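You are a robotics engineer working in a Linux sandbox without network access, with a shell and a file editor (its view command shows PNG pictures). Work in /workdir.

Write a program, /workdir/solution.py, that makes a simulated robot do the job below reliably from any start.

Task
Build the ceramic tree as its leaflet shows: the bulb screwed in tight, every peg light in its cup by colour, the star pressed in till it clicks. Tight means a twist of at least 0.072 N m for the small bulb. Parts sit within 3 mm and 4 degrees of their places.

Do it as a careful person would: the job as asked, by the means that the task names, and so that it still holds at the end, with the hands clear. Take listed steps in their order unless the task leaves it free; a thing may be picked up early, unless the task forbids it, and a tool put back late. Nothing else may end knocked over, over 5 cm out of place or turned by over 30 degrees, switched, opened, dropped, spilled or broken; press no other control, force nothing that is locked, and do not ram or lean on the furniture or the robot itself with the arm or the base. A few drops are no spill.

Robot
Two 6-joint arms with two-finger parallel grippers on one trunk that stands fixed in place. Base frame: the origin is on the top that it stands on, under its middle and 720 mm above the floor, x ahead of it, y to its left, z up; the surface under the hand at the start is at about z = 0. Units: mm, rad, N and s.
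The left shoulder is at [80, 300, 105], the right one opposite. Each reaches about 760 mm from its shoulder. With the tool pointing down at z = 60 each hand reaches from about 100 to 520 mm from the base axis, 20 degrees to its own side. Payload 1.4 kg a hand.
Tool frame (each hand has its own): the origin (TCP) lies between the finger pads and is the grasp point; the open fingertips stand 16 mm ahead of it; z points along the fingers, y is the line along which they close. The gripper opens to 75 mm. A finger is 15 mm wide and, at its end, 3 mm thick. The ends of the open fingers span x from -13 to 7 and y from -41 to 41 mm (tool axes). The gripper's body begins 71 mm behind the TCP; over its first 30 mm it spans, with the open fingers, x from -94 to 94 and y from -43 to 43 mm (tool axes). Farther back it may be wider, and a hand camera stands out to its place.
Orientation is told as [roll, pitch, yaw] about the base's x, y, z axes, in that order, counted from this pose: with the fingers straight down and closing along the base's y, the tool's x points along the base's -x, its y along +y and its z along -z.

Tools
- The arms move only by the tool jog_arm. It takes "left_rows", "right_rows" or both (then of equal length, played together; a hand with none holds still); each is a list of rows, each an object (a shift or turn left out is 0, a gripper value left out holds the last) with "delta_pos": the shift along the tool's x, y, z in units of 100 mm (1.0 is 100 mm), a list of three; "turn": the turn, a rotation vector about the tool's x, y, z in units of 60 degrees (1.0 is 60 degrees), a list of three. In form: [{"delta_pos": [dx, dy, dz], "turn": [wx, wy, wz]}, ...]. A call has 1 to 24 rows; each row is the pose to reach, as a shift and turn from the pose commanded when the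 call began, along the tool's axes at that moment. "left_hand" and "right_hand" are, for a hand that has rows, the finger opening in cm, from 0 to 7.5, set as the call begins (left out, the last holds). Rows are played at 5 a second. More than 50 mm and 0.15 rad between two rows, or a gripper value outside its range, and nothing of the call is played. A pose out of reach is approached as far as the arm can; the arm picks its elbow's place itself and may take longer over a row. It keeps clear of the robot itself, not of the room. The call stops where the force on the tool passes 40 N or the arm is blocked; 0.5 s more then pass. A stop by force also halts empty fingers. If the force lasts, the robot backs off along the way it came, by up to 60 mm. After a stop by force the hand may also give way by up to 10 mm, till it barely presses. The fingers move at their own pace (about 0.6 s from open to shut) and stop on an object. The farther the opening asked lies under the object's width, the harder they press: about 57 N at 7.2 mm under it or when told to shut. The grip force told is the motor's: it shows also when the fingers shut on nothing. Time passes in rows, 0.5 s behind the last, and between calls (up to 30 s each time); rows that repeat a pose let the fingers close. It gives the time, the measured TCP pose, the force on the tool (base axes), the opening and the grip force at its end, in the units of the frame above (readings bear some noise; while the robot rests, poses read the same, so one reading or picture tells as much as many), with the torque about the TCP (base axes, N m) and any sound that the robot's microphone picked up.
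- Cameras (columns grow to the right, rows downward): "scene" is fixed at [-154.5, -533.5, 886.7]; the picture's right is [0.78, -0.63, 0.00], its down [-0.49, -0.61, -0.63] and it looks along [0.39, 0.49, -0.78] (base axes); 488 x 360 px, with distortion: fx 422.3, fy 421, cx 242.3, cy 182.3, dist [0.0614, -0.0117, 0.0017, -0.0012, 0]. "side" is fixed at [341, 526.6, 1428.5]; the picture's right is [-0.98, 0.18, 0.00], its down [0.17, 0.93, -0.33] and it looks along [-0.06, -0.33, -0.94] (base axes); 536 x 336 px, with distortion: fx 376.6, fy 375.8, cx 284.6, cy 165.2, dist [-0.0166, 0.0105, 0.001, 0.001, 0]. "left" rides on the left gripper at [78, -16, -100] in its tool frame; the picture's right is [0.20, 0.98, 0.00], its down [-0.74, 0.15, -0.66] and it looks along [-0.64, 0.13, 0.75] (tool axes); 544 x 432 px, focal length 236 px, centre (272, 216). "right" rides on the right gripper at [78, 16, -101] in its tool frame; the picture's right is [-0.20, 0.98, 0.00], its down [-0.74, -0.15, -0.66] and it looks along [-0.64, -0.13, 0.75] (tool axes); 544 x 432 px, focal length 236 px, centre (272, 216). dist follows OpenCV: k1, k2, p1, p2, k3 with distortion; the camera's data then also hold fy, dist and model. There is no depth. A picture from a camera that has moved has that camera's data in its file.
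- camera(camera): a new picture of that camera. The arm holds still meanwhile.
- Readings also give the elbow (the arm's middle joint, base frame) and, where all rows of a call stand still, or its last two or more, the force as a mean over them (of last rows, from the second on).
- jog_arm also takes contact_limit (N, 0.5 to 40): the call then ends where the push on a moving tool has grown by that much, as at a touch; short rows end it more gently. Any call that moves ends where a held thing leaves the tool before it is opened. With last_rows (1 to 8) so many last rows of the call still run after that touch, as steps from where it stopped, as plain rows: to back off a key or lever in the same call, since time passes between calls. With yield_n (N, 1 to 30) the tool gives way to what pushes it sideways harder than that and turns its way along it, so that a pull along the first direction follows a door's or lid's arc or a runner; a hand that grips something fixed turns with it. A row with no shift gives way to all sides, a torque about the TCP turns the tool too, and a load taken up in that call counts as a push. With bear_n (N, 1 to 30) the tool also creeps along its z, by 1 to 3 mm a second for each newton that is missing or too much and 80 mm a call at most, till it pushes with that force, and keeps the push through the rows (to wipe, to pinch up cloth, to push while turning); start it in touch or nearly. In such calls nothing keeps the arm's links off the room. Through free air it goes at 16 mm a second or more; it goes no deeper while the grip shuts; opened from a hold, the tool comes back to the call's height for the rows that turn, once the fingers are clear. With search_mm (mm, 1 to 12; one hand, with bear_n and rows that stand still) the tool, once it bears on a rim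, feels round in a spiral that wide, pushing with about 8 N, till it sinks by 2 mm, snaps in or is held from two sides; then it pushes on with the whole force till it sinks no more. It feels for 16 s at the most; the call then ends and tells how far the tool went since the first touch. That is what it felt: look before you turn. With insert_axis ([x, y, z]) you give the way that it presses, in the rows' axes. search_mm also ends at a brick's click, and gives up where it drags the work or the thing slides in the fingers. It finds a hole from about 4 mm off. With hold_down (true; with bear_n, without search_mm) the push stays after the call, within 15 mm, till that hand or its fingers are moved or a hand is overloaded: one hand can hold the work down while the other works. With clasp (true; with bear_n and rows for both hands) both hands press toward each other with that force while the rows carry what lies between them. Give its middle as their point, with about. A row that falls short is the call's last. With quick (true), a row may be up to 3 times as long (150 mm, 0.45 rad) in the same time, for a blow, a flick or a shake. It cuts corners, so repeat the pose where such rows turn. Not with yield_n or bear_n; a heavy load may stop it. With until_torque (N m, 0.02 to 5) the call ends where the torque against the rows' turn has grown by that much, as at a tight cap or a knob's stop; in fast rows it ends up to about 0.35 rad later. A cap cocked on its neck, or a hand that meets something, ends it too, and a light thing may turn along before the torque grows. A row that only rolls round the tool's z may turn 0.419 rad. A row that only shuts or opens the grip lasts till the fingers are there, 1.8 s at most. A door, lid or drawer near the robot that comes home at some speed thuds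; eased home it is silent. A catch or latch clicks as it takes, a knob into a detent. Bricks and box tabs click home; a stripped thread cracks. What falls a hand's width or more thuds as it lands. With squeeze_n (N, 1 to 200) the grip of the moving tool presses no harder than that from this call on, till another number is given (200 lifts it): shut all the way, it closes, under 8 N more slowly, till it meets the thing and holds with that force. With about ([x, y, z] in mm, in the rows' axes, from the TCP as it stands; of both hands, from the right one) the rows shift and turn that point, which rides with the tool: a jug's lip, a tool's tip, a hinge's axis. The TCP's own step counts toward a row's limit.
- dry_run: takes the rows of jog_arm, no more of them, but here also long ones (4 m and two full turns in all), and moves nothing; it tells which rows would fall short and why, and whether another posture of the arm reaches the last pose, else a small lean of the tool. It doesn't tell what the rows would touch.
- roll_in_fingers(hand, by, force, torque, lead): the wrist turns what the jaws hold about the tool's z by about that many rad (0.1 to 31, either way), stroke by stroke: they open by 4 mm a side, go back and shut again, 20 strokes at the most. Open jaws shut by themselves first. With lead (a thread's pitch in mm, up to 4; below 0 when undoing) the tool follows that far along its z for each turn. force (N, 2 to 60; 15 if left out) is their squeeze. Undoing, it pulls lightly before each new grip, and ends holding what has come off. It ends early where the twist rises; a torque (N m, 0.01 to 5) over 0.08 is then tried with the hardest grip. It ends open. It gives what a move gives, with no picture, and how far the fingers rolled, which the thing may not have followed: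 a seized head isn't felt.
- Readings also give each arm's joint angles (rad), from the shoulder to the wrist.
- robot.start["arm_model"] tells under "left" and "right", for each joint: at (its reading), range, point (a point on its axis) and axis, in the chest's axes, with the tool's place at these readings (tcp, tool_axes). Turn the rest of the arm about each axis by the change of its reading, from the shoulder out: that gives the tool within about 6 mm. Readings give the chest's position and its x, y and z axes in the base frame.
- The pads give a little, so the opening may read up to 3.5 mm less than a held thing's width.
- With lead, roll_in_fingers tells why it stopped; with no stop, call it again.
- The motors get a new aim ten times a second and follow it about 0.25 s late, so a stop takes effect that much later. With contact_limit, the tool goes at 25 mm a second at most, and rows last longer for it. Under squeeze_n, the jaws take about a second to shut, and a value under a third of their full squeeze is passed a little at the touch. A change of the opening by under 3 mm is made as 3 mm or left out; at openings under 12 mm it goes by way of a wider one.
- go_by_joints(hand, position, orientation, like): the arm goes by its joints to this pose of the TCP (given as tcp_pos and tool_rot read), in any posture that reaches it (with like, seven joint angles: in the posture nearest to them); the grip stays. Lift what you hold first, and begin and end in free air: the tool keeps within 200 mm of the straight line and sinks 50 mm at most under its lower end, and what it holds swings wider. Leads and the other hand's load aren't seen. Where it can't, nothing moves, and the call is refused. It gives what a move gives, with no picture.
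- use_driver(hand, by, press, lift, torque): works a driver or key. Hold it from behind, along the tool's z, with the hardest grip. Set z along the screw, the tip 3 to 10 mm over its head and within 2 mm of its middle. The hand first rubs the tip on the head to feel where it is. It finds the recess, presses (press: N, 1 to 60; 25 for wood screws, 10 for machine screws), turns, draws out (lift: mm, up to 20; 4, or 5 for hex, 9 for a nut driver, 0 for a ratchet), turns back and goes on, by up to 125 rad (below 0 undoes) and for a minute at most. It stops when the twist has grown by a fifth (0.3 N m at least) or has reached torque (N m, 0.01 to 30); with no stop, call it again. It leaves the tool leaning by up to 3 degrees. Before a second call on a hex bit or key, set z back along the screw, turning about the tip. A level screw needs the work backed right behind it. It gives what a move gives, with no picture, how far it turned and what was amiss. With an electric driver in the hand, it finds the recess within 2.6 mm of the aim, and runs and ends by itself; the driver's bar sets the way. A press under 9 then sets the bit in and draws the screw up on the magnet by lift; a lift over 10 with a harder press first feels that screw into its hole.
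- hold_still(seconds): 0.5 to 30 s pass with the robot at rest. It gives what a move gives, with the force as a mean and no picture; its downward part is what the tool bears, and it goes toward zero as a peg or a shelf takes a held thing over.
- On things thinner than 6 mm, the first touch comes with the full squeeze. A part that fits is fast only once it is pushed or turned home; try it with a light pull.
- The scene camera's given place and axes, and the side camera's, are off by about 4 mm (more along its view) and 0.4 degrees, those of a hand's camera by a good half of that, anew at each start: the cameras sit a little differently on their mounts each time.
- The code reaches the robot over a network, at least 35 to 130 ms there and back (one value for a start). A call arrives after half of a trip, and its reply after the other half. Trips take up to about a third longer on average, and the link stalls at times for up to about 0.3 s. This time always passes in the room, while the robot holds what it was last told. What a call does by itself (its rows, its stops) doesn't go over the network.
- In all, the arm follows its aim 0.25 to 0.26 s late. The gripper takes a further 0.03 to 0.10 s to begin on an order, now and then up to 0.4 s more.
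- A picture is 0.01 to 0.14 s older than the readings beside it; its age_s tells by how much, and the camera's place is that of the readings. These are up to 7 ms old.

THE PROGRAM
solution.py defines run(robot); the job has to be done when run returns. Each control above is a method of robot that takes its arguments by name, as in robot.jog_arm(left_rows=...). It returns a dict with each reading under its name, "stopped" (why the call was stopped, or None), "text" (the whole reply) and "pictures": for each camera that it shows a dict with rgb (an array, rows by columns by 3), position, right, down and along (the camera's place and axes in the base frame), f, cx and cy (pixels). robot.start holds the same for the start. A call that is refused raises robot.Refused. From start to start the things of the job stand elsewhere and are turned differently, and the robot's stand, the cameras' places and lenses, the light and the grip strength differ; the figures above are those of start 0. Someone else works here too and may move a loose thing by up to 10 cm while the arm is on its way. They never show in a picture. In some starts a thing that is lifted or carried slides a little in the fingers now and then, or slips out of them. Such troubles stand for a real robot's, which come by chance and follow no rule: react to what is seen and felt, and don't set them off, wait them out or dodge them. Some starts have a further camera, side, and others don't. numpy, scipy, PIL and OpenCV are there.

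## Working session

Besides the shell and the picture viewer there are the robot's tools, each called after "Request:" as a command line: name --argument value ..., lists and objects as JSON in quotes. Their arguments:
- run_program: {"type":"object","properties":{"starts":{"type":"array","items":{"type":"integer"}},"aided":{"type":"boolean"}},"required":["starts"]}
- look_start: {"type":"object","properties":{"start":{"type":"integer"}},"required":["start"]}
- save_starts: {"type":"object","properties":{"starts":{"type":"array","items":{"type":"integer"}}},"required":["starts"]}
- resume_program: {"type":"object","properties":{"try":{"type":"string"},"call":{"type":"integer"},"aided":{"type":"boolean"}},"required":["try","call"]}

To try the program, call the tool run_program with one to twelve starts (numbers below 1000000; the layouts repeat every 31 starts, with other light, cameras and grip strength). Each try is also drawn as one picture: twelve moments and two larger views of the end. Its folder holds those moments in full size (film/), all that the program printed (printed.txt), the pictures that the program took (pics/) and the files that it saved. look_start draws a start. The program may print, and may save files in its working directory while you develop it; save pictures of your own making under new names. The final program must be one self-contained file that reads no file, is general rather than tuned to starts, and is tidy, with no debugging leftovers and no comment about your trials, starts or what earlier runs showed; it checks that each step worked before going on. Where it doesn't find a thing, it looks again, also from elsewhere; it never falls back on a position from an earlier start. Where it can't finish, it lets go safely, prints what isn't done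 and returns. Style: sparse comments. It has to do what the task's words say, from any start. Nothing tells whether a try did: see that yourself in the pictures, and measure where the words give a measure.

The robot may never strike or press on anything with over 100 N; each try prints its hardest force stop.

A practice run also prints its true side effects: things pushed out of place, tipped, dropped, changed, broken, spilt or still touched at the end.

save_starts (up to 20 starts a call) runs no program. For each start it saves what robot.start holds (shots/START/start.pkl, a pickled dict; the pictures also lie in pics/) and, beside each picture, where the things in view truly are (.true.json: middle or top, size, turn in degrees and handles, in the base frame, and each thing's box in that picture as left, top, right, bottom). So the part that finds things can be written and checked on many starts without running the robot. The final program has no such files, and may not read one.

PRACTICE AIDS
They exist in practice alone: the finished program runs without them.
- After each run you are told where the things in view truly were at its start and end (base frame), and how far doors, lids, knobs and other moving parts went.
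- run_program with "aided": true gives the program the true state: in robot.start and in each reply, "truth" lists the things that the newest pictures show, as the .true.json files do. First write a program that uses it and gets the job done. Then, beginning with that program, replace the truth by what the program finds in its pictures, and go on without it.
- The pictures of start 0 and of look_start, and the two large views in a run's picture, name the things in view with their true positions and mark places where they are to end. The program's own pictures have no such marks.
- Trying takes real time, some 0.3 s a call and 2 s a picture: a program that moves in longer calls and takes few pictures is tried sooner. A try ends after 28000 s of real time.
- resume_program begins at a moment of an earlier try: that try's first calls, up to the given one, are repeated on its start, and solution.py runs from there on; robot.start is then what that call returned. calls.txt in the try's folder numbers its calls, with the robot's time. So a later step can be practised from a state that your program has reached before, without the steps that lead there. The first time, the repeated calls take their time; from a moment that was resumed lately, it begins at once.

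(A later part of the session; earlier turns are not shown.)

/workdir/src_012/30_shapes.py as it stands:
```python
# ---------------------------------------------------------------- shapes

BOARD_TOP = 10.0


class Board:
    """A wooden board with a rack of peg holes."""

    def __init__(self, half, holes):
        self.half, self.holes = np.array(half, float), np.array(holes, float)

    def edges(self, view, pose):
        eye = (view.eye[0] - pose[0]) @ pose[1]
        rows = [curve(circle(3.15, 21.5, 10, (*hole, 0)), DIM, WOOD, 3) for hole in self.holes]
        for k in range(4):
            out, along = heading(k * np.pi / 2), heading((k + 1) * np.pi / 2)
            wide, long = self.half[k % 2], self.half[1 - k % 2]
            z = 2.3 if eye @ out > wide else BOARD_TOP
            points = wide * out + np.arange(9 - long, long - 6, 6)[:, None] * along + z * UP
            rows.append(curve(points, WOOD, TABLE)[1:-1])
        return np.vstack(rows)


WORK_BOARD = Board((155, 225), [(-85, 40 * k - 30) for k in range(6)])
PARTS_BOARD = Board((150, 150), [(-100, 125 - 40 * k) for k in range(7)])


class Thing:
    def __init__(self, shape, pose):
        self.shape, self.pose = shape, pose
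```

View /workdir/v/a.png

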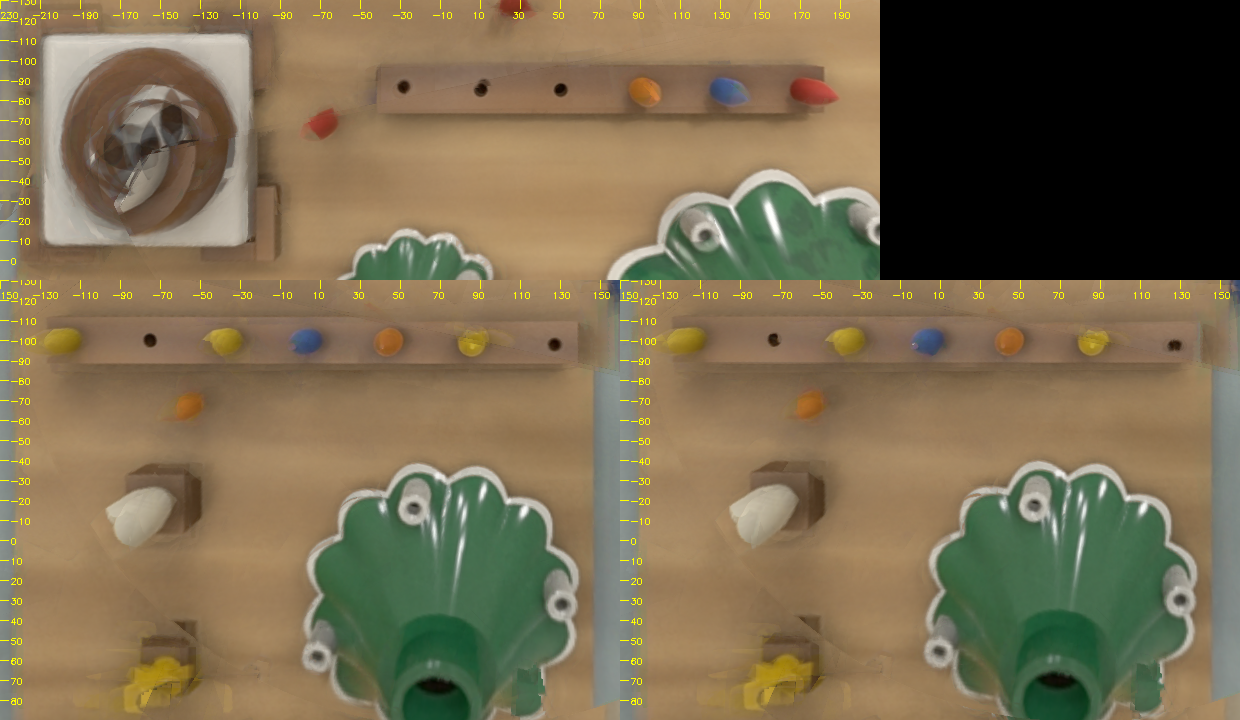

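```bash
cd /workdir && ls && wc -l src/*.py && cat src/10_geom.py src/20_sight.py
```

```text
__pycache__
an1.py
base0.py
cal.py
cal2.py
cal3.py
cal4.py
calres.pkl
calres2.pkl
close.pkl
close2.pkl
col.py
crop.py
dev.py
e1.py
e2.py
e3.py
e4.py
e5.py
geo1.py
geo2.py
geo3.py
kin.py
kp.py
mk.sh
mont.py
pics
rect.py
runs
shots
solution.py
src
src_012
start0
t1.py
t10.py
t2.py
t3.py
t4.py
t5.py
t6.py
t7.py
t8.py
t9.py
tab.py
tail.py
v
xa.py
  169 src/10_geom.py
  148 src/20_sight.py
   60 src/30_shapes.py
   33 src/35_room.py
  103 src/40_calib.py
   97 src/50_arm.py
   49 src/70_job.py
  659 total
"""Builds the ceramic tree: bulb, three tiers with their peg lights, star.

Lengths are in mm, angles in rad. A pose is a pair (position, rotation matrix).
"""
import itertools

import cv2
import numpy as np
from scipy.spatial.transform import Rotation

EX, EY, UP = np.eye(3)
DOWNWARD = np.diag([-1.0, 1.0, -1.0])
rad = np.radians
norm = np.linalg.norm


class Trouble(Exception):
    """A step didn't work out."""


# ---------------------------------------------------------------- geometry

def unit(v):
    return v / (norm(v, axis=-1, keepdims=True) + 1e-12)


def wrap(a, period=2 * np.pi):
    return (a + period / 2) % period - period / 2


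def rot(w):
    return Rotation.from_rotvec(w).as_matrix()


def rotvec(R):
    return Rotation.from_matrix(R).as_rotvec()


def spin(axis, a):
    """Rotations about a coordinate axis, for any array of angles."""
    a = np.asarray(a, float)
    i, j = (axis + 1) % 3, (axis + 2) % 3
    R = np.zeros(a.shape + (3, 3))
    R[..., axis, axis] = 1
    R[..., i, i] = R[..., j, j] = np.cos(a)
    R[..., j, i] = np.sin(a)
    R[..., i, j] = -R[..., j, i]
    return R


def apply(R, v):
    return (R @ np.asarray(v, float)[..., None])[..., 0]


def compose(a, b):
    return a[0] + apply(a[1], b[0]), a[1] @ b[1]


def invert(a):
    Rt = np.swapaxes(a[1], -1, -2)
    return -apply(Rt, a[0]), Rt


def shifted(pose, d):
    return pose[0] + d, pose[1]


def nudged(pose, twist):
    return pose[0] + twist[:3], rot(twist[3:]) @ pose[1]


def gap(a, b):
    """The twist that takes pose b to pose a."""
    return np.r_[a[0] - b[0], rotvec(a[1] @ b[1].T)]


def carry(d):
    """Maps a twist about one point to the same twist about a point d away."""
    A = np.eye(6)
    A[:3, 3:] = np.cross(np.eye(3), d).T
    return A


def standing(p, yaw=0.0):
    return np.array(p, float), spin(2, yaw)


def pointing(axis):
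    """A frame whose z is the given axis and whose y is level."""
    return spin(2, np.arctan2(axis[1], axis[0])) @ spin(1, np.arccos(np.clip(axis[2], -1, 1)))


def yaw_of(R):
    return np.arctan2(R[1, 0] - R[0, 1], R[0, 0] + R[1, 1])


def angle(a, b=UP):
    return np.arccos(np.clip(a @ b, -1, 1))


def heading(a):
    return np.stack([np.cos(a), np.sin(a), 0 * np.asarray(a)], -1)


# ---------------------------------------------------------------- kinematics

LINKS = np.array([[20, 0, 0], [0, 0, 264], [-60, 0, 245], [0, 0, 74], [0, 0, 0], [44, 0, 166.3]])
AXES = (2, 1, 1, 1, 0, 2)
LOWEST = np.array([-2.2, -1.535, 0.4, -1.535, -1.535, -2.059])
HIGHEST = np.array([2.2, 2.059, 3.054, 1.535, 1.535, 2.059])


def chain(base, q):
    """The points of the six joints and the TCP, and the six link frames."""
    points, frames, R = [base + 0 * q[..., :3]], [], np.eye(3)
    for j in range(6):
        R = R @ spin(AXES[j], q[..., j])
        frames.append(R)
        points.append(points[-1] + R @ LINKS[j])
    return points, frames


def forward(base, q):
    points, frames = chain(base, q)
    return points[6], frames[5]


def jacobian(base, q):
    points, frames = chain(base, q)
    axes = np.array([R[:, a] for R, a in zip(frames, AXES)])
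    return np.vstack([np.cross(axes, points[6] - np.array(points[:6])).T, axes.T])


def inverse(base, pose):
    """Elbow-up joint angles; nan where the pose is too far."""
    wrist = pose[0] - pose[1] @ LINKS[5] - base
    swing = np.arctan2(wrist[..., 1], wrist[..., 0])
    M = spin(2, -swing) @ pose[1]
    pitch = np.arctan2(M[..., 0, 2], M[..., 2, 2]) % (2 * np.pi)
    r = np.hypot(wrist[..., 0], wrist[..., 1]) - LINKS[0, 0] - LINKS[3, 2] * np.sin(pitch)
    z = wrist[..., 2] - LINKS[3, 2] * np.cos(pitch)
    upper, fore = norm(LINKS[1]), norm(LINKS[2])
    c = (r * r + z * z - upper ** 2 - fore ** 2) / (2 * upper * fore)
    bend = np.arccos(np.where(np.abs(c) <= 1, c, np.nan))
    shoulder = np.arctan2(r, z) - np.arctan2(fore * np.sin(bend), upper + fore * np.cos(bend))
    elbow = bend - np.arctan2(LINKS[2, 0], LINKS[2, 2])
    return np.stack([swing, shoulder, elbow, pitch - shoulder - elbow,
                     -np.arcsin(np.clip(M[..., 1, 2], -1, 1)), np.arctan2(M[..., 1, 0], M[..., 1, 1])], -1)


def leeway(q):
    """How far the joints are from their ends; -1 where there is no solution."""
    return np.nan_to_num(np.minimum(q - LOWEST, HIGHEST - q).min(-1), nan=-1.0)


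def weight_torque(base, q):
    """The torque (N m) that the arm's own weight puts on each joint."""
    P, frames = chain(base, q)
    masses = (0, 1.4, 1.0, 0.45, 0.4, 0.8)
    middles = [P[1], (P[1] + P[2]) / 2, (P[2] + P[3]) / 2, (P[3] + P[4]) / 2,
               P[4] + 20 * frames[4][..., 2], P[6] - frames[5] @ np.array([30.0, 0, 95])]
    torques = []
    for j in range(6):
        lever = sum(m * (c - P[j]) for m, c in zip(masses[j:], middles[j:])) * 9.81e-3
        axis = frames[j][..., AXES[j]]
        torques.append(axis[..., 1] * lever[..., 0] - axis[..., 0] * lever[..., 1])
    return np.stack(torques, -1)


# ---------------------------------------------------------------- pictures

WOOD, TABLE, PALE, CREAM, GREY, DARK, DIM, GREEN, RED, ORANGE, YELLOW, BLUE, SEEN = (1 << k for k in range(13))
EDGE_NOISE = 0.5


def classify(rgb, gripper):
    """Colour classes as bits. The gripper's grey is the reference for cast and brightness."""
    r, g, b = np.moveaxis(np.log(cv2.GaussianBlur(rgb, (0, 0), 0.7) + 4) - np.log(gripper + 4), -1, 0)
    warm, green, light = r - b, g - (r + b) / 2, (r + g + b) / 3
    hue = green - 0.33 * warm
    classes = {
        WOOD: (warm > 0.33) & (warm < 0.9) & (green > -0.1) & (green < 0.17),
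        TABLE: (warm < -0.04) & (warm > -0.4) & (abs(green - 0.04) < 0.08) & (light > 0.1),
        PALE: (abs(warm - 0.13) < 0.22) & (abs(green - 0.03) < 0.12) & (light > 0.65),
        CREAM: (abs(warm - 0.27) < 0.18) & (abs(green - 0.05) < 0.08) & (light > 0.3),
        GREY: (abs(warm) < 0.3) & (abs(green) < 0.12) & (light <= 0.65),
        DARK: (light < 0.45) & (abs(warm) < 0.3) & (abs(green) < 0.15),
        DIM: light < -0.05,
        GREEN: (green > 0.2) & (warm < 0.45) & (warm > -0.7),
        RED: (warm > 0.6) & (green < -0.19),
        ORANGE: (warm > 0.98) & (green > -0.15) & (hue < -0.17) & (light > -0.2),
        YELLOW: (warm > 0.75) & (green > 0.2) & (hue > -0.12),
        BLUE: (warm < -0.45) & (green < 0.15),
    }
    return sum(bit * mask.astype('u2') for bit, mask in classes.items()) | SEEN


def sample(image, pixels, how=cv2.INTER_NEAREST):
    return cv2.remap(image, np.clip(pixels, -9, 9999).astype('f4'), None, how)


def curve(points, inside, outside, size=np.inf):
    """Edge rows (point, tangent, colours, size) of a loop that runs anticlockwise as it is seen."""
    tangents = unit(np.roll(points, -1, 0) - np.roll(points, 1, 0))
    return np.c_[points, tangents, np.tile([inside, outside, size], (len(points), 1))]


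def circle(radius, z, count, middle=(0, 0, 0)):
    return radius * heading(np.arange(count) * 2 * np.pi / count) + z * UP + middle


def gripper_pieces(opening):
    """Corners of the two fingers and the body, in the tool's frame."""
    sections = ((16, -6, 3), (0, -20, 6), (-20, -40, 11), (-40, -65, 20), (-56, -94, 32))
    finger = np.array([(x, opening / 2 + y, z) for z, back, thick in sections for x in (back, 6) for y in (0, thick)])
    return finger, finger * [1, -1, 1], np.array(list(itertools.product((-94, 8), (-46, 46), (-55, -115))))


class View:
    """A hand camera's picture, and the arm's state when it was taken."""

    def __init__(self, picture, arm, state):
        self.rgb = picture['rgb'].astype('f4')
        self.labels = classify(self.rgb, arm.grey)
        self.f, self.centre = picture['f'], (np.array(self.labels.shape[::-1]) - 1) / 2
        self.arm, self.state = arm, state
        self.eye = arm.camera_mount()
        self.hide_gripper(arm.width)
        self.eye = arm.eye(state)

    def hide_gripper(self, opening):
        region = np.zeros(self.labels.shape, 'u1')
        for piece in gripper_pieces(opening):
            cv2.fillConvexPoly(region, cv2.convexHull(self.project(piece).astype('i4')), 1)
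        grey = cv2.dilate(region, np.ones((15, 15))) & (self.labels & (GREY | DARK) > 0)
        grey = cv2.morphologyEx(grey, cv2.MORPH_OPEN, np.ones((3, 3))) | cv2.erode(region, np.ones((25, 25)))
        self.labels[cv2.dilate(grey, np.ones((3, 3))) > 0] = 0

    def project(self, points):
        c = (points - self.eye[0]) @ self.eye[1]
        return np.where(c[..., 2:] > 20, self.centre + self.f * c[..., :2] / np.maximum(c[..., 2:], 20), -1e4)

    def ground(self, pixel, z):
        """Where a pixel's ray meets a level plane."""
        ray = self.eye[1] @ np.r_[(pixel - self.centre) / self.f, 1]
        return self.eye[0] + ray * (z - self.eye[0][2]) / min(ray[2], -1e-3)

    def colours(self, points):
        return sample(self.labels, self.project(points))

    def match(self, edges, pose, reach):
        """Pairs edge rows with the picture's edges within reach (px) that part the right colours."""
        points = pose[0] + edges[:, :3] @ pose[1].T
        pixels = self.project(points)
        keep = (abs(pixels - self.centre) < self.centre + reach - 4).all(1)
        keep &= edges[:, 8] * self.f > reach * norm(points - self.eye[0], axis=1)
        if not keep.any():
            return np.zeros((0, 7))
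        edges, points, pixels = edges[keep], points[keep], pixels[keep]
        along = unit(self.project(points + 0.1 * edges[:, 3:6] @ pose[1].T) - pixels)
        out = along[:, ::-1] * [-1, 1]
        steps = np.arange(-reach - 3, reach + 3.1, 0.5)
        lines = pixels[:, None] + steps[:, None] * out[:, None]
        rgb = sum(sample(self.rgb, lines + k * along[:, None], cv2.INTER_CUBIC) for k in (-0.6, 0.6)) / 2
        slope = norm(rgb[:, 3:-7] + rgb[:, 4:-6] - rgb[:, 6:-4] - rgb[:, 7:-3], axis=2) / 3
        before, at, after = slope[:, :-2], slope[:, 1:-1], slope[:, 2:]
        labels = sample(self.labels, lines)
        inside, outside = (labels & edges[:, k:k + 1].astype('u2') > 0 for k in (6, 7))
        outside &= ~inside
        good = (at >= before) & (at > after) & (at > 4) & (labels[:, :-12] & labels[:, 12:] & SEEN > 0)
        good &= (inside[:, 3:-9] | inside[:, 1:-11]) & (outside[:, 9:-3] | outside[:, 11:-1])
        best = (good * at / (1 + (steps[6:-6] / reach) ** 2)).argmax(1)
        pick = np.arange(len(best)), best
        peak = (before[pick] - after[pick]) / np.minimum(before[pick] - 2 * at[pick] + after[pick], -1e-6)
        found = pixels + (steps[6:-6][best] + peak / 4)[:, None] * out
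        return np.c_[edges[:, :3], (found - self.centre) / self.f, out][good[pick]]

    def misses(self, pairs, pose):
        """Each pair's miss in px, and its slopes by a twist of the pose."""
        levers, out = pairs[:, :3] @ pose[1].T, pairs[:, 5:]
        c = (pose[0] + levers - self.eye[0]) @ self.eye[1]
        flat = c[:, :2] / c[:, 2:]
        slopes = (np.c_[out, -(out * flat).sum(1)] * self.f / c[:, 2:]) @ self.eye[1].T
        return self.f * ((flat - pairs[:, 3:5]) * out).sum(1), np.c_[slopes, np.cross(levers, slopes)]

    def equations(self, pairs, pose, tolerance):
        miss, J = self.misses(pairs, pose)
        weights = 1 / ((1 + (miss / tolerance) ** 2) * EDGE_NOISE) ** 2
        return J.T @ (J * weights[:, None]), J.T @ (weights * miss)


def tolerances(reach):
    return [max(0.45, reach / k) for k in (1.5, 3, 5)]


def fit(shape, guess, views, doubt, reaches=(5, 3, 2)):
    """Refines a pose by the shape's edges. The columns of doubt are the twists that it may be off by."""
    prior, pose = np.linalg.inv(doubt @ doubt.T), guess
    for reach in reaches:
        found = [(view, view.match(shape.edges(view, pose), pose, reach)) for view in views]
        for tolerance in tolerances(reach):
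            H, g = prior, prior @ gap(pose, guess)
            for view, pairs in found:
                Hk, gk = view.equations(pairs, pose, tolerance)
                H, g = H + Hk, g + gk
            pose = nudged(pose, -np.linalg.solve(H, g))
    return pose


def agreement(shape, pose, view, slack=1.0):
    """How many of the shape's edge points show where they should, and how many are in view."""
    edges = shape.edges(view, pose)
    miss = view.misses(view.match(edges, pose, 2), pose)[0]
    visible = view.colours(pose[0] + edges[None, :, :3] @ pose[1].T) > 0 if len(edges) else 0
    return np.array([np.sum(abs(miss) < slack), np.sum(visible)])
```

```bash
cd /workdir && cat src/30_shapes.py src/35_room.py src/40_calib.py
```

```text
# ---------------------------------------------------------------- shapes

BOARD_TOP = 10.0


def lathe(profile):
    return np.vstack([circle(r, z, 28) for r, z in profile])


def outline(pieces, view, pose):
    """Edge rows on the silhouette of convex pieces, each given as (corners, colour)."""
    hulls, rows = [], [np.zeros((0, 9))]
    for corners, colour in pieces:
        pixels = view.project(pose[0] + corners @ pose[1].T).astype('f4')
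        if abs(pixels).max() > 1500:
            continue
        order = cv2.convexHull(pixels, clockwise=True, returnPoints=False)[:, 0]
        hulls.append(pixels[order])
        loop = corners[np.r_[order, order[0]]]
        marks = np.r_[0, np.cumsum(norm(np.roll(hulls[-1], -1, 0) - hulls[-1], axis=1))]
        at = np.arange(0.5, marks[-1], 1.5)
        points = np.stack([np.interp(at, marks, c) for c in loop.T], 1)
        tangents = unit(np.diff(loop, axis=0))[np.searchsorted(marks, at) - 1]
        rows.append(np.c_[points, tangents, np.tile([colour, SEEN, np.inf], (len(at), 1))])
    for k in range(len(hulls)):
        pixels = view.project(pose[0] + rows[k + 1][:, :3] @ pose[1].T)
        for hull in hulls[:k] + hulls[k + 1:]:
            out = unit(np.roll(hull, -1, 0) - hull)[:, ::-1] * [-1, 1]
            clear = ((pixels[:, None] - hull) * out).sum(2).max(1) > 1.2
            rows[k + 1], pixels = rows[k + 1][clear], pixels[clear]
    return np.vstack(rows)


class Board:
    """A wooden board with a rack of peg holes."""

    def __init__(self, half, holes):
        self.half, self.holes = np.array(half, float), np.array(holes, float)

    def edges(self, view, pose):
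        eye = (view.eye[0] - pose[0]) @ pose[1]
        rows = [curve(circle(3.15, 21, 10, (*hole, 0)), DIM, WOOD, 3) for hole in self.holes]
        for k in range(4):
            out, along = heading(k * np.pi / 2), heading((k + 1) * np.pi / 2)
            wide, long = self.half[k % 2], self.half[1 - k % 2]
            z = 1.8 if eye @ out > wide else BOARD_TOP - 0.5
            points = wide * out + np.arange(9 - long, long - 6, 6)[:, None] * along + z * UP
            rows.append(curve(points, WOOD, TABLE)[1:-1])
        return np.vstack(rows)


WORK_BOARD = Board((155, 225), [(-85, 40 * k - 30) for k in range(6)])
PARTS_BOARD = Board((150, 150), [(-100, 125 - 40 * k) for k in range(7)])


class Thing:
    def __init__(self, shape, pose):
        self.shape, self.pose = shape, pose


# ---------------------------------------------------------------- clearance

def hand_spheres(opening, sign):
    """Spheres (x, y, z, radius) in the tool's frame that cover fingers, body and camera."""
    spheres = []
    for z in (14.3, 11, 6.5, 1, -6, -14, -23, -33, -44, -55):
        r = np.interp(z, (-58, -40, -20, 0, 16), (28, 20, 11, 6, 3)) / 2
        back = np.interp(z, (-52, -40, -30, 0, 16), (-94, -65, -50, -20, -6))
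        for x in np.linspace(back + r, 6 - r, 4 if z > 0 else 5):
            spheres += [(x, side * (opening / 2 + r), z, r) for side in (-1, 1)]
    spheres += [(x, y, z, 19) for x in (-79, -56, -33, -10) for y in (-28, 0, 28) for z in (-70, -95)]
    spheres += [(-44, 0, -125, 36), (90, -16 * sign, -114, 23), (55, -10 * sign, -115, 12), (25, 0, -115, 12)]
    return np.array(spheres)


def limb_spheres(arm, q):
    """Middles and radii of spheres on wrist, forearm and upper arm."""
    P, _ = chain(arm.footing()[0], arm.bent(q))
    middles = [P[4], P[3]] + [P[2] + u * (P[3] - P[2]) for u in (0, 0.25, 0.5, 0.75)]
    middles += [P[1] + u * (P[2] - P[1]) for u in (0.25, 0.5, 0.75)]
    return np.stack(middles, -2), np.array([62, 50, 55, 40, 38, 38, 40, 40, 40])


class Box:
    def __init__(self, *half):
        self.half = np.array(half, float)
        self.reach = norm(self.half)

    def distance(self, points):
        d = abs(points) - self.half
        return norm(np.maximum(d, 0), axis=-1) + np.minimum(d.max(-1), 0)


# ---------------------------------------------------------------- calibration

STIFFNESS = np.array([80.0, 80, 80, 10, 10, 10])  # N m / rad
# An arm's errors: twist of its base, joint offsets, give per N m, play, twist of its camera.
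ARM_USUAL = np.r_[np.zeros(12), 0.001, 0.0005, 0.0004, 0.0057, 0.0096, 0.005, -0.001, np.zeros(11)]
ARM_DOUBT = np.r_[12, 12, 4, [0.02] * 3, [0.04] * 6, [0.0004] * 3, [0.002] * 3,
                  0.001, [0.0005] * 5, [2] * 3, [0.004] * 3]
BOARD_DOUBT = np.array([40, 40, 0.01, 1e-5, 1e-5, 0.1])
VIEW_DOUBT = np.array([0.3, 0.3, 0.3, 0.001, 0.001, 0.001])


class Linkage:
    """Where an arm's tool and camera truly are at given joint readings."""

    def __init__(self, base, mount):
        self.base, self.mount = base, mount
        self.errors = ARM_USUAL

    def footing(self):
        return self.base + self.errors[:3], rot(self.errors[3:6])

    def causes(self, q, strain=0.0, play=0.0):
        return np.stack(np.broadcast_arrays(1.0, weight_torque(self.base, q) - STIFFNESS * strain, play), -2)

    def bent(self, q, *load):
        return q + (self.causes(q, *load) * self.errors[6:24].reshape(3, 6)).sum(-2)

    def tool(self, q, *load):
        return compose(self.footing(), forward(0, self.bent(q, *load)))

    def joints(self, pose):
        """The readings at which the tool truly has this pose."""
        bent = inverse(0, compose(invert(self.footing()), pose))
        q = bent
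        for _ in range(2):
            q = q + bent - self.bent(q)
        return q

    def camera_mount(self):
        return nudged(self.mount, self.errors[24:])

    def eye(self, state):
        return compose(self.tool(*state), self.camera_mount())

    def eye_slopes(self, state):
        (p, R), eye = self.tool(*state), self.eye(state)[0]
        J = carry(eye - p) @ np.kron(np.eye(2), self.footing()[1]) @ jacobian(0, self.bent(*state))
        return np.hstack([carry(eye - self.footing()[0]), *(J * c for c in self.causes(*state)),
                          np.kron(np.eye(2), R)])


class Calibration:
    """Learns both arms' errors and the boards' places from the boards' edges."""

    def __init__(self, arms, boards):
        self.arms, self.boards = arms, boards
        self.guesses = [board.pose for board in boards]
        self.information = np.diag(np.r_[np.tile(ARM_DOUBT, 2), np.tile(BOARD_DOUBT, 2)] ** -2.0)
        self.values = np.r_[ARM_USUAL, ARM_USUAL, np.zeros(12)]
        n = len(ARM_DOUBT)
        self.slots = {arms[0]: slice(0, n), arms[1]: slice(n, 2 * n),
                      boards[0]: slice(2 * n, 2 * n + 6), boards[1]: slice(2 * n + 6, 2 * n + 12)}

    def adopt(self, x, views):
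        n = len(self.values)
        self.values = x[:n].copy()
        for arm in self.arms:
            arm.errors = self.values[self.slots[arm]]
        for board, guess in zip(self.boards, self.guesses):
            board.pose = nudged(guess, x[self.slots[board]])
        for view, own in zip(views, x[n:].reshape(-1, 6)):
            view.eye = nudged(view.arm.eye(view.state), own)

    def learn(self, views, reaches):
        """Returns the share of the edges found that agree with the result."""
        n = len(self.values)
        first = np.r_[self.values, np.zeros(6 * len(views))]
        prior = np.diag(np.r_[np.zeros(n), np.tile(VIEW_DOUBT, len(views)) ** -2.0])
        prior[:n, :n] = self.information
        x = first.copy()
        for reach in reaches:
            found = [(k, view, board, view.match(board.shape.edges(view, board.pose), board.pose, reach))
                     for k, view in enumerate(views) for board in self.boards]
            found = [item for item in found if len(item[3]) >= 8]
            for tolerance in tolerances(reach):
                H, g = prior.copy(), prior @ (x - first)
                slopes = [view.arm.eye_slopes(view.state) for view in views]
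                for k, view, board, pairs in found:
                    lever = -carry(board.pose[0] - view.eye[0])
                    B = np.zeros((6, len(x)))
                    B[:, self.slots[board]] = np.eye(6)
                    B[:, self.slots[view.arm]] = lever @ slopes[k]
                    B[:, n + 6 * k:n + 6 * k + 6] = lever
                    Hk, gk = view.equations(pairs, board.pose, tolerance)
                    H += B.T @ Hk @ B
                    g += B.T @ gk
                x -= np.linalg.solve(H, g)
                self.adopt(x, views)
        self.information = H[:n, :n] - H[:n, n:] @ np.linalg.solve(H[n:, n:], H[n:, :n])
        misses = [view.misses(pairs, board.pose)[0] for _, view, board, pairs in found]
        return np.mean(abs(np.concatenate(misses + [[9]])) < 0.7)
```

```bash
cd /workdir && cat src/50_arm.py src/70_job.py; cat dev.py tail.py mk.sh
```

```text
# ---------------------------------------------------------------- motion

FRICTION = np.array([0.008, 0.016, 0.015, 0.017, 0.017, 0.017])  # how far a joint trails its aim


def spaced(base, corners, pace):
    """Joint rows along straight legs in joint space, about pace mm apart."""
    rows = []
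    for a, b in zip(corners, corners[1:]):
        p, R = forward(base, np.linspace(a, b, 7))
        turn = norm(rotvec(np.swapaxes(R[:-1], 1, 2) @ R[1:]), axis=1)
        length = 6 * max(norm(np.diff(p, axis=0), axis=1).max(), 300 * turn.max())
        rows.extend(np.linspace(a, b, int(length / pace) + 2)[1:])
    return np.array(rows)


class Arm(Linkage):
    """Moves in joint space, leading each joint's aim by its friction."""

    def __init__(self, robot, side):
        self.robot, self.side, self.sign = robot, side, 1 if side == 'left' else -1
        start = robot.start
        points, picture = start['arm_model'][side]['point'], start['pictures'][side]
        base = np.array(start['chest position']) + [points[0][0], points[0][1], points[1][2]]
        super().__init__(base, compose(invert(self.read(start)), self.camera_pose(picture)))
        self.grey = picture['rgb'][345:420, 190:370].mean((0, 1)).astype('f4')
        self.friction, self.droop, self.play = FRICTION.copy(), np.zeros(6), np.zeros(6)
        self.q = self.aim = inverse(base, self.read(start))
        self.note(start)

    def read(self, reply):
        R = Rotation.from_euler('xyz', reply[f'{self.side}_tool_rot']).as_matrix()
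        return np.array(reply[f'{self.side}_tcp_pos'], float), R @ DOWNWARD

    @staticmethod
    def camera_pose(picture):
        axes = np.array([picture['right'], picture['down'], picture['along']]).T
        return np.array(picture['position'], float), rot(rotvec(axes))

    def note(self, reply):
        q = inverse(self.base, self.read(reply))
        self.play = np.clip(self.play + (q - self.q) / 0.004, -1, 1)
        self.q, self.width, self.reply = q, reply[f'{self.side}_width'], reply

    def strain(self):
        return self.aim - self.q

    def pose(self):
        return self.tool(self.q, self.strain(), self.play)

    def look(self):
        picture = self.robot.camera(camera=self.side)['pictures'][self.side]
        q = inverse(self.base, compose(self.camera_pose(picture), invert(self.mount)))
        return View(picture, self, (q, self.strain(), self.play))

    def relax(self):
        """Aims at where the arm is, which also makes the aim known again."""
        p, R = forward(self.base, self.q + self.droop)
        turn = Rotation.from_matrix(R @ DOWNWARD).as_euler('xyz')
        self.aim = self.q + self.droop
        self.note(self.robot.go_by_joints(hand=self.side, position=p.tolist(), orientation=turn.tolist()))

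    def rows(self, aims):
        p, R = compose(invert(forward(self.base, self.aim)), forward(self.base, aims))
        return {f'{self.side}_rows': [{'delta_pos': a.tolist(), 'turn': w.tolist()}
                                      for a, w in zip(p / 100, rotvec(R) / rad(60))]}

    def jog(self, aims, **options):
        aims = spaced(self.base, [self.aim, *np.clip(aims, LOWEST + 0.01, HIGHEST - 0.01)], 43)
        for part in np.array_split(aims, (len(aims) + 20) // 21):
            self.note(self.robot.jog_arm(**self.rows(part), **options))
            self.aim = part[-1]
            if self.reply['stopped'] or 'out of reach' in self.reply['text']:
                why = self.reply['stopped'] or 'out of reach'
                self.relax()
                raise Trouble(f'the {self.side} arm stopped: {why}')

    def glide(self, corners, pace=35, learn=True):
        path = spaced(self.base, [self.q, *corners], pace)
        steps = np.diff([self.q, *path], axis=0)
        ways = np.clip(steps / 0.0007, -1, 1)
        aims = path + self.droop + self.friction * ways
        self.jog([*aims, aims[-1], aims[-1], aims[-1], path[-1] + self.droop])
        short = (path[-1] - self.q) * (abs(steps[-4:].sum(0)) > 0.015) * learn
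        self.droop += 0.35 * short
        self.friction = np.clip(self.friction + 0.15 * short * ways[-1], 0.4 * FRICTION, 2 * FRICTION)

    def pulse(self, change):
        """Moves joints by a few mrad: a brief push past their friction, then rest."""
        rest = self.q + self.droop
        push = np.sign(change) * (abs(change) > 0.0007) * (self.friction + abs(change) * 2.5)
        self.jog([rest + push, rest + change])

    def grip(self, opening, squeeze=200, rows=3):
        self.jog([self.aim] * rows, **{f'{self.side}_hand': opening / 10}, squeeze_n=squeeze)


# ---------------------------------------------------------------- the job

# Postures of the left arm, high over its half of the table; the right arm mirrors them.
OUTLOOKS = np.array([
    [-0.5, 0.3, 1.2, 1.4, -0.2, -1.2], [-0.1, 0.4, 1.5, 1.4, 0.8, -1.0], [0.6, -0.3, 1.8, 1.3, -0.1, -1.1],
    [1.0, 0.0, 2.0, 1.2, 0.7, -1.5], [0.3, -0.2, 2.2, 1.4, 0.9, -1.1], [-0.4, -0.3, 2.2, 0.4, 0.5, -1.6],
    [-0.5, -0.4, 2.0, 1.3, 0.5, -0.8], [0.8, -0.3, 2.0, 1.4, 0.0, 1.2], [0.1, -0.2, 1.8, 1.4, 0.3, 1.6],
    [-0.1, -0.1, 2.0, 1.2, -0.7, 1.6], [-0.5, 0.1, 1.9, 1.0, -1.0, 1.4]])
RAISED = np.array([0.0, 0.2, 1.3, 1.3, 0.0, 0.0])
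PARKED = np.array([0.4, -0.4, 1.8, 1.3, 0.0, 0.0])


def mirrored(q, arm):
    return q * [arm.sign, 1, 1, 1, arm.sign, arm.sign]


def plan_points(step):
    return np.stack(np.meshgrid(np.arange(0, 640, step), np.arange(-680, 680, step), indexing='ij'), -1)


def rough_board(shape, views, sign):
    """The best overlap of a board's outline with the wood on one side of the table."""
    grid = plan_points(5.0)
    points = np.dstack([grid, np.full(grid.shape[:2], BOARD_TOP)])
    votes = np.zeros(grid.shape[:2], 'f4')
    for view in views:
        labels = view.colours(points)
        votes += (labels & WOOD > 0) * 1.0 - (labels & TABLE > 0)
    fit = cv2.boxFilter(np.sign(votes), -1, tuple((shape.half[::-1] / 2.5).astype(int)), borderType=cv2.BORDER_CONSTANT)
    best = np.where(sign * grid[..., 1] > 100, fit, -1).argmax()
    return Thing(shape, standing([*grid.reshape(-1, 2)[best], 0]))


def survey(arms):
    views = []
    for arm in arms:
        arm.relax()
        arm.glide([mirrored(RAISED, arm)])
        for q in OUTLOOKS:
            arm.glide([mirrored(q, arm)])
            views.append(arm.look())
        arm.glide([mirrored(PARKED, arm)])
    boards = [rough_board(WORK_BOARD, views, 1), rough_board(PARTS_BOARD, views, -1)]
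    calibration = Calibration(arms, boards)
    print('rough', [b.pose[0] for b in boards])
    print('agree', calibration.learn(views, (50, 30, 14, 6, 3, 2)), [(b.pose[0], yaw_of(b.pose[1])) for b in boards])
    return calibration, views


import glob,pickle,time,json,sys
exec(''.join(open(f).read() for f in sorted(glob.glob('/workdir/src/*.py'))))
from mont import mont
np.set_printoptions(precision=3,suppress=True,linewidth=200)
def campose(pic): return np.array(pic['position'],float),Rotation.from_matrix(np.array([pic['right'],pic['down'],pic['along']]).T).as_matrix()
def toolpose(r,h): return np.array(r[h+'_tcp_pos'],float),Rotation.from_euler('xyz',r[h+'_tool_rot']).as_matrix()@DOWNWARD
PAL={WOOD:(60,110,150),TABLE:(150,130,90),DARK:(50,50,50),PALE:(255,255,255),GREEN:(0,160,0),RED:(0,0,255),ORANGE:(0,128,255),YELLOW:(0,255,255),BLUE:(255,0,0)}
def labimg(v):
    o=np.zeros(v.labels.shape+(3,),'u1');o[:]=(255,0,255)
    for b,c in PAL.items(): o[v.labels&b>0]=c
    return o
def overlay(v,items,sc=2,reach=2,box=None):
    im=cv2.resize(v.rgb[...,::-1].clip(0,255).astype('u1'),None,fx=sc,fy=sc,interpolation=cv2.INTER_CUBIC)
    def dot(u,c,r=12):
        if abs(u).max()<900: cv2.circle(im,tuple(int(a) for a in ((u+.5)*sc-.5)*16),r,c,-1,cv2.LINE_AA,4)
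    for sh,pose in items:
        E=sh.edges(v,pose)
        for u in v.project(pose[0]+E[:,:3]@pose[1].T): dot(u,(255,0,255))
        for p in v.match(E,pose,reach): dot(p[3:5]*v.f+v.centre,(255,255,0),14)
    if box is not None:
        c,r=box; u=((v.project(np.array(c,float))+.5)*sc).astype(int); r=int(r*sc)
        im=cv2.copyMakeBorder(im,r,r,r,r,cv2.BORDER_CONSTANT); u=np.clip(u,0,[im.shape[1]-2*r,im.shape[0]-2*r]); im=im[u[1]:u[1]+2*r,u[0]:u[0]+2*r]
    return im
class End(BaseException): pass
class Replay:
    replay=True
    class Refused(Exception): pass
    def __init__(s,d,stop=None):
        D=pickle.load(open(d+'/rec.pkl','rb'));s.start=D['start'];s.log=D['log'];s.i=0;s.stop=stop
    def __getattr__(s,n):
        def f(**k):
            if s.i>=len(s.log) or s.i==s.stop: raise End('end of log')
            m,kk,o=s.log[s.i]
            if m!=n: raise End(f'diverged at {s.i}: {n} vs {m}')
            s.i+=1
            if isinstance(o,str): raise s.Refused(o)
            o=dict(o)
            if o.get('pictures'): o['pictures']={h:dict(p,rgb=cv2.imdecode(p['rgb'],1)) for h,p in o['pictures'].items()}
            return o
        return f
def logviews(d):
    """Rebuilds arms and views from a recorded run."""
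    R=Replay(d);arms={h:Arm(R,h) for h in('left','right')};V=[]
    for i,(n,k,o) in enumerate(R.log):
        if isinstance(o,str): continue
        if n=='camera':
            if k['camera'] in arms:
                R.i=i;v=arms[k['camera']].look();v.call=i+1;V.append(v)
            continue
        if n=='dry_run': continue
        for h,a in arms.items():
            if n=='go_by_joints' and k['hand']==h: a.aim=inverse(a.base,(np.array(k['position']),Rotation.from_euler('xyz',k['orientation']).as_matrix()@DOWNWARD))
            elif n=='jog_arm' and h+'_rows' in k:
                r=k[h+'_rows'][-1];a.aim=inverse(a.base,compose(forward(a.base,a.aim),(np.array(r['delta_pos'])*100,rot(np.array(r['turn'])*rad(60)))))
            elif k.get('hand')!=h: continue
            a.note(o)
    return list(arms.values()),V
def calibrated(d,n=22):
    arms,V=logviews(d);B=[rough_board(WORK_BOARD,V[:n],1),rough_board(PARTS_BOARD,V[:n],-1)];C=Calibration(arms,B);C.learn(V[:n],(50,30,14,6,3,2))
    return arms,V,C
import pickle, time, traceback, copy
np.set_printoptions(precision=2, suppress=True, linewidth=200)
class Rec:
    def __init__(s, r): s.r = r; s.start = r.start; s.Refused = r.Refused; s.log = []
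    def __getattr__(s, n):
        def f(**k):
            try: o = getattr(s.r, n)(**k)
            except s.Refused as e: s.log.append((n, k, str(e))); raise
            c = dict(o)
            if c.get('pictures'): c['pictures'] = {h: dict(p, rgb=cv2.imencode('.png', p['rgb'])[1]) for h, p in c['pictures'].items()}
            s.log.append((n, k, c)); return o
        return f
_run = run
def run(robot):
    if type(robot).__name__ == 'Replay': return _run(robot)
    r = Rec(robot)
    try: _run(r)
    except Exception: traceback.print_exc(file=__import__('sys').stdout)
    finally:
        print('calls', len(r.log), 'pics', sum(l[0] == 'camera' for l in r.log), 'cpu', round(time.process_time()))
        pickle.dump(dict(start=r.start, log=r.log), open('rec.pkl', 'wb'))
#!/bin/sh
cd /workdir; cat src/*.py "$@" > solution.py; python3 -m py_compile solution.py && wc -l solution.py
```

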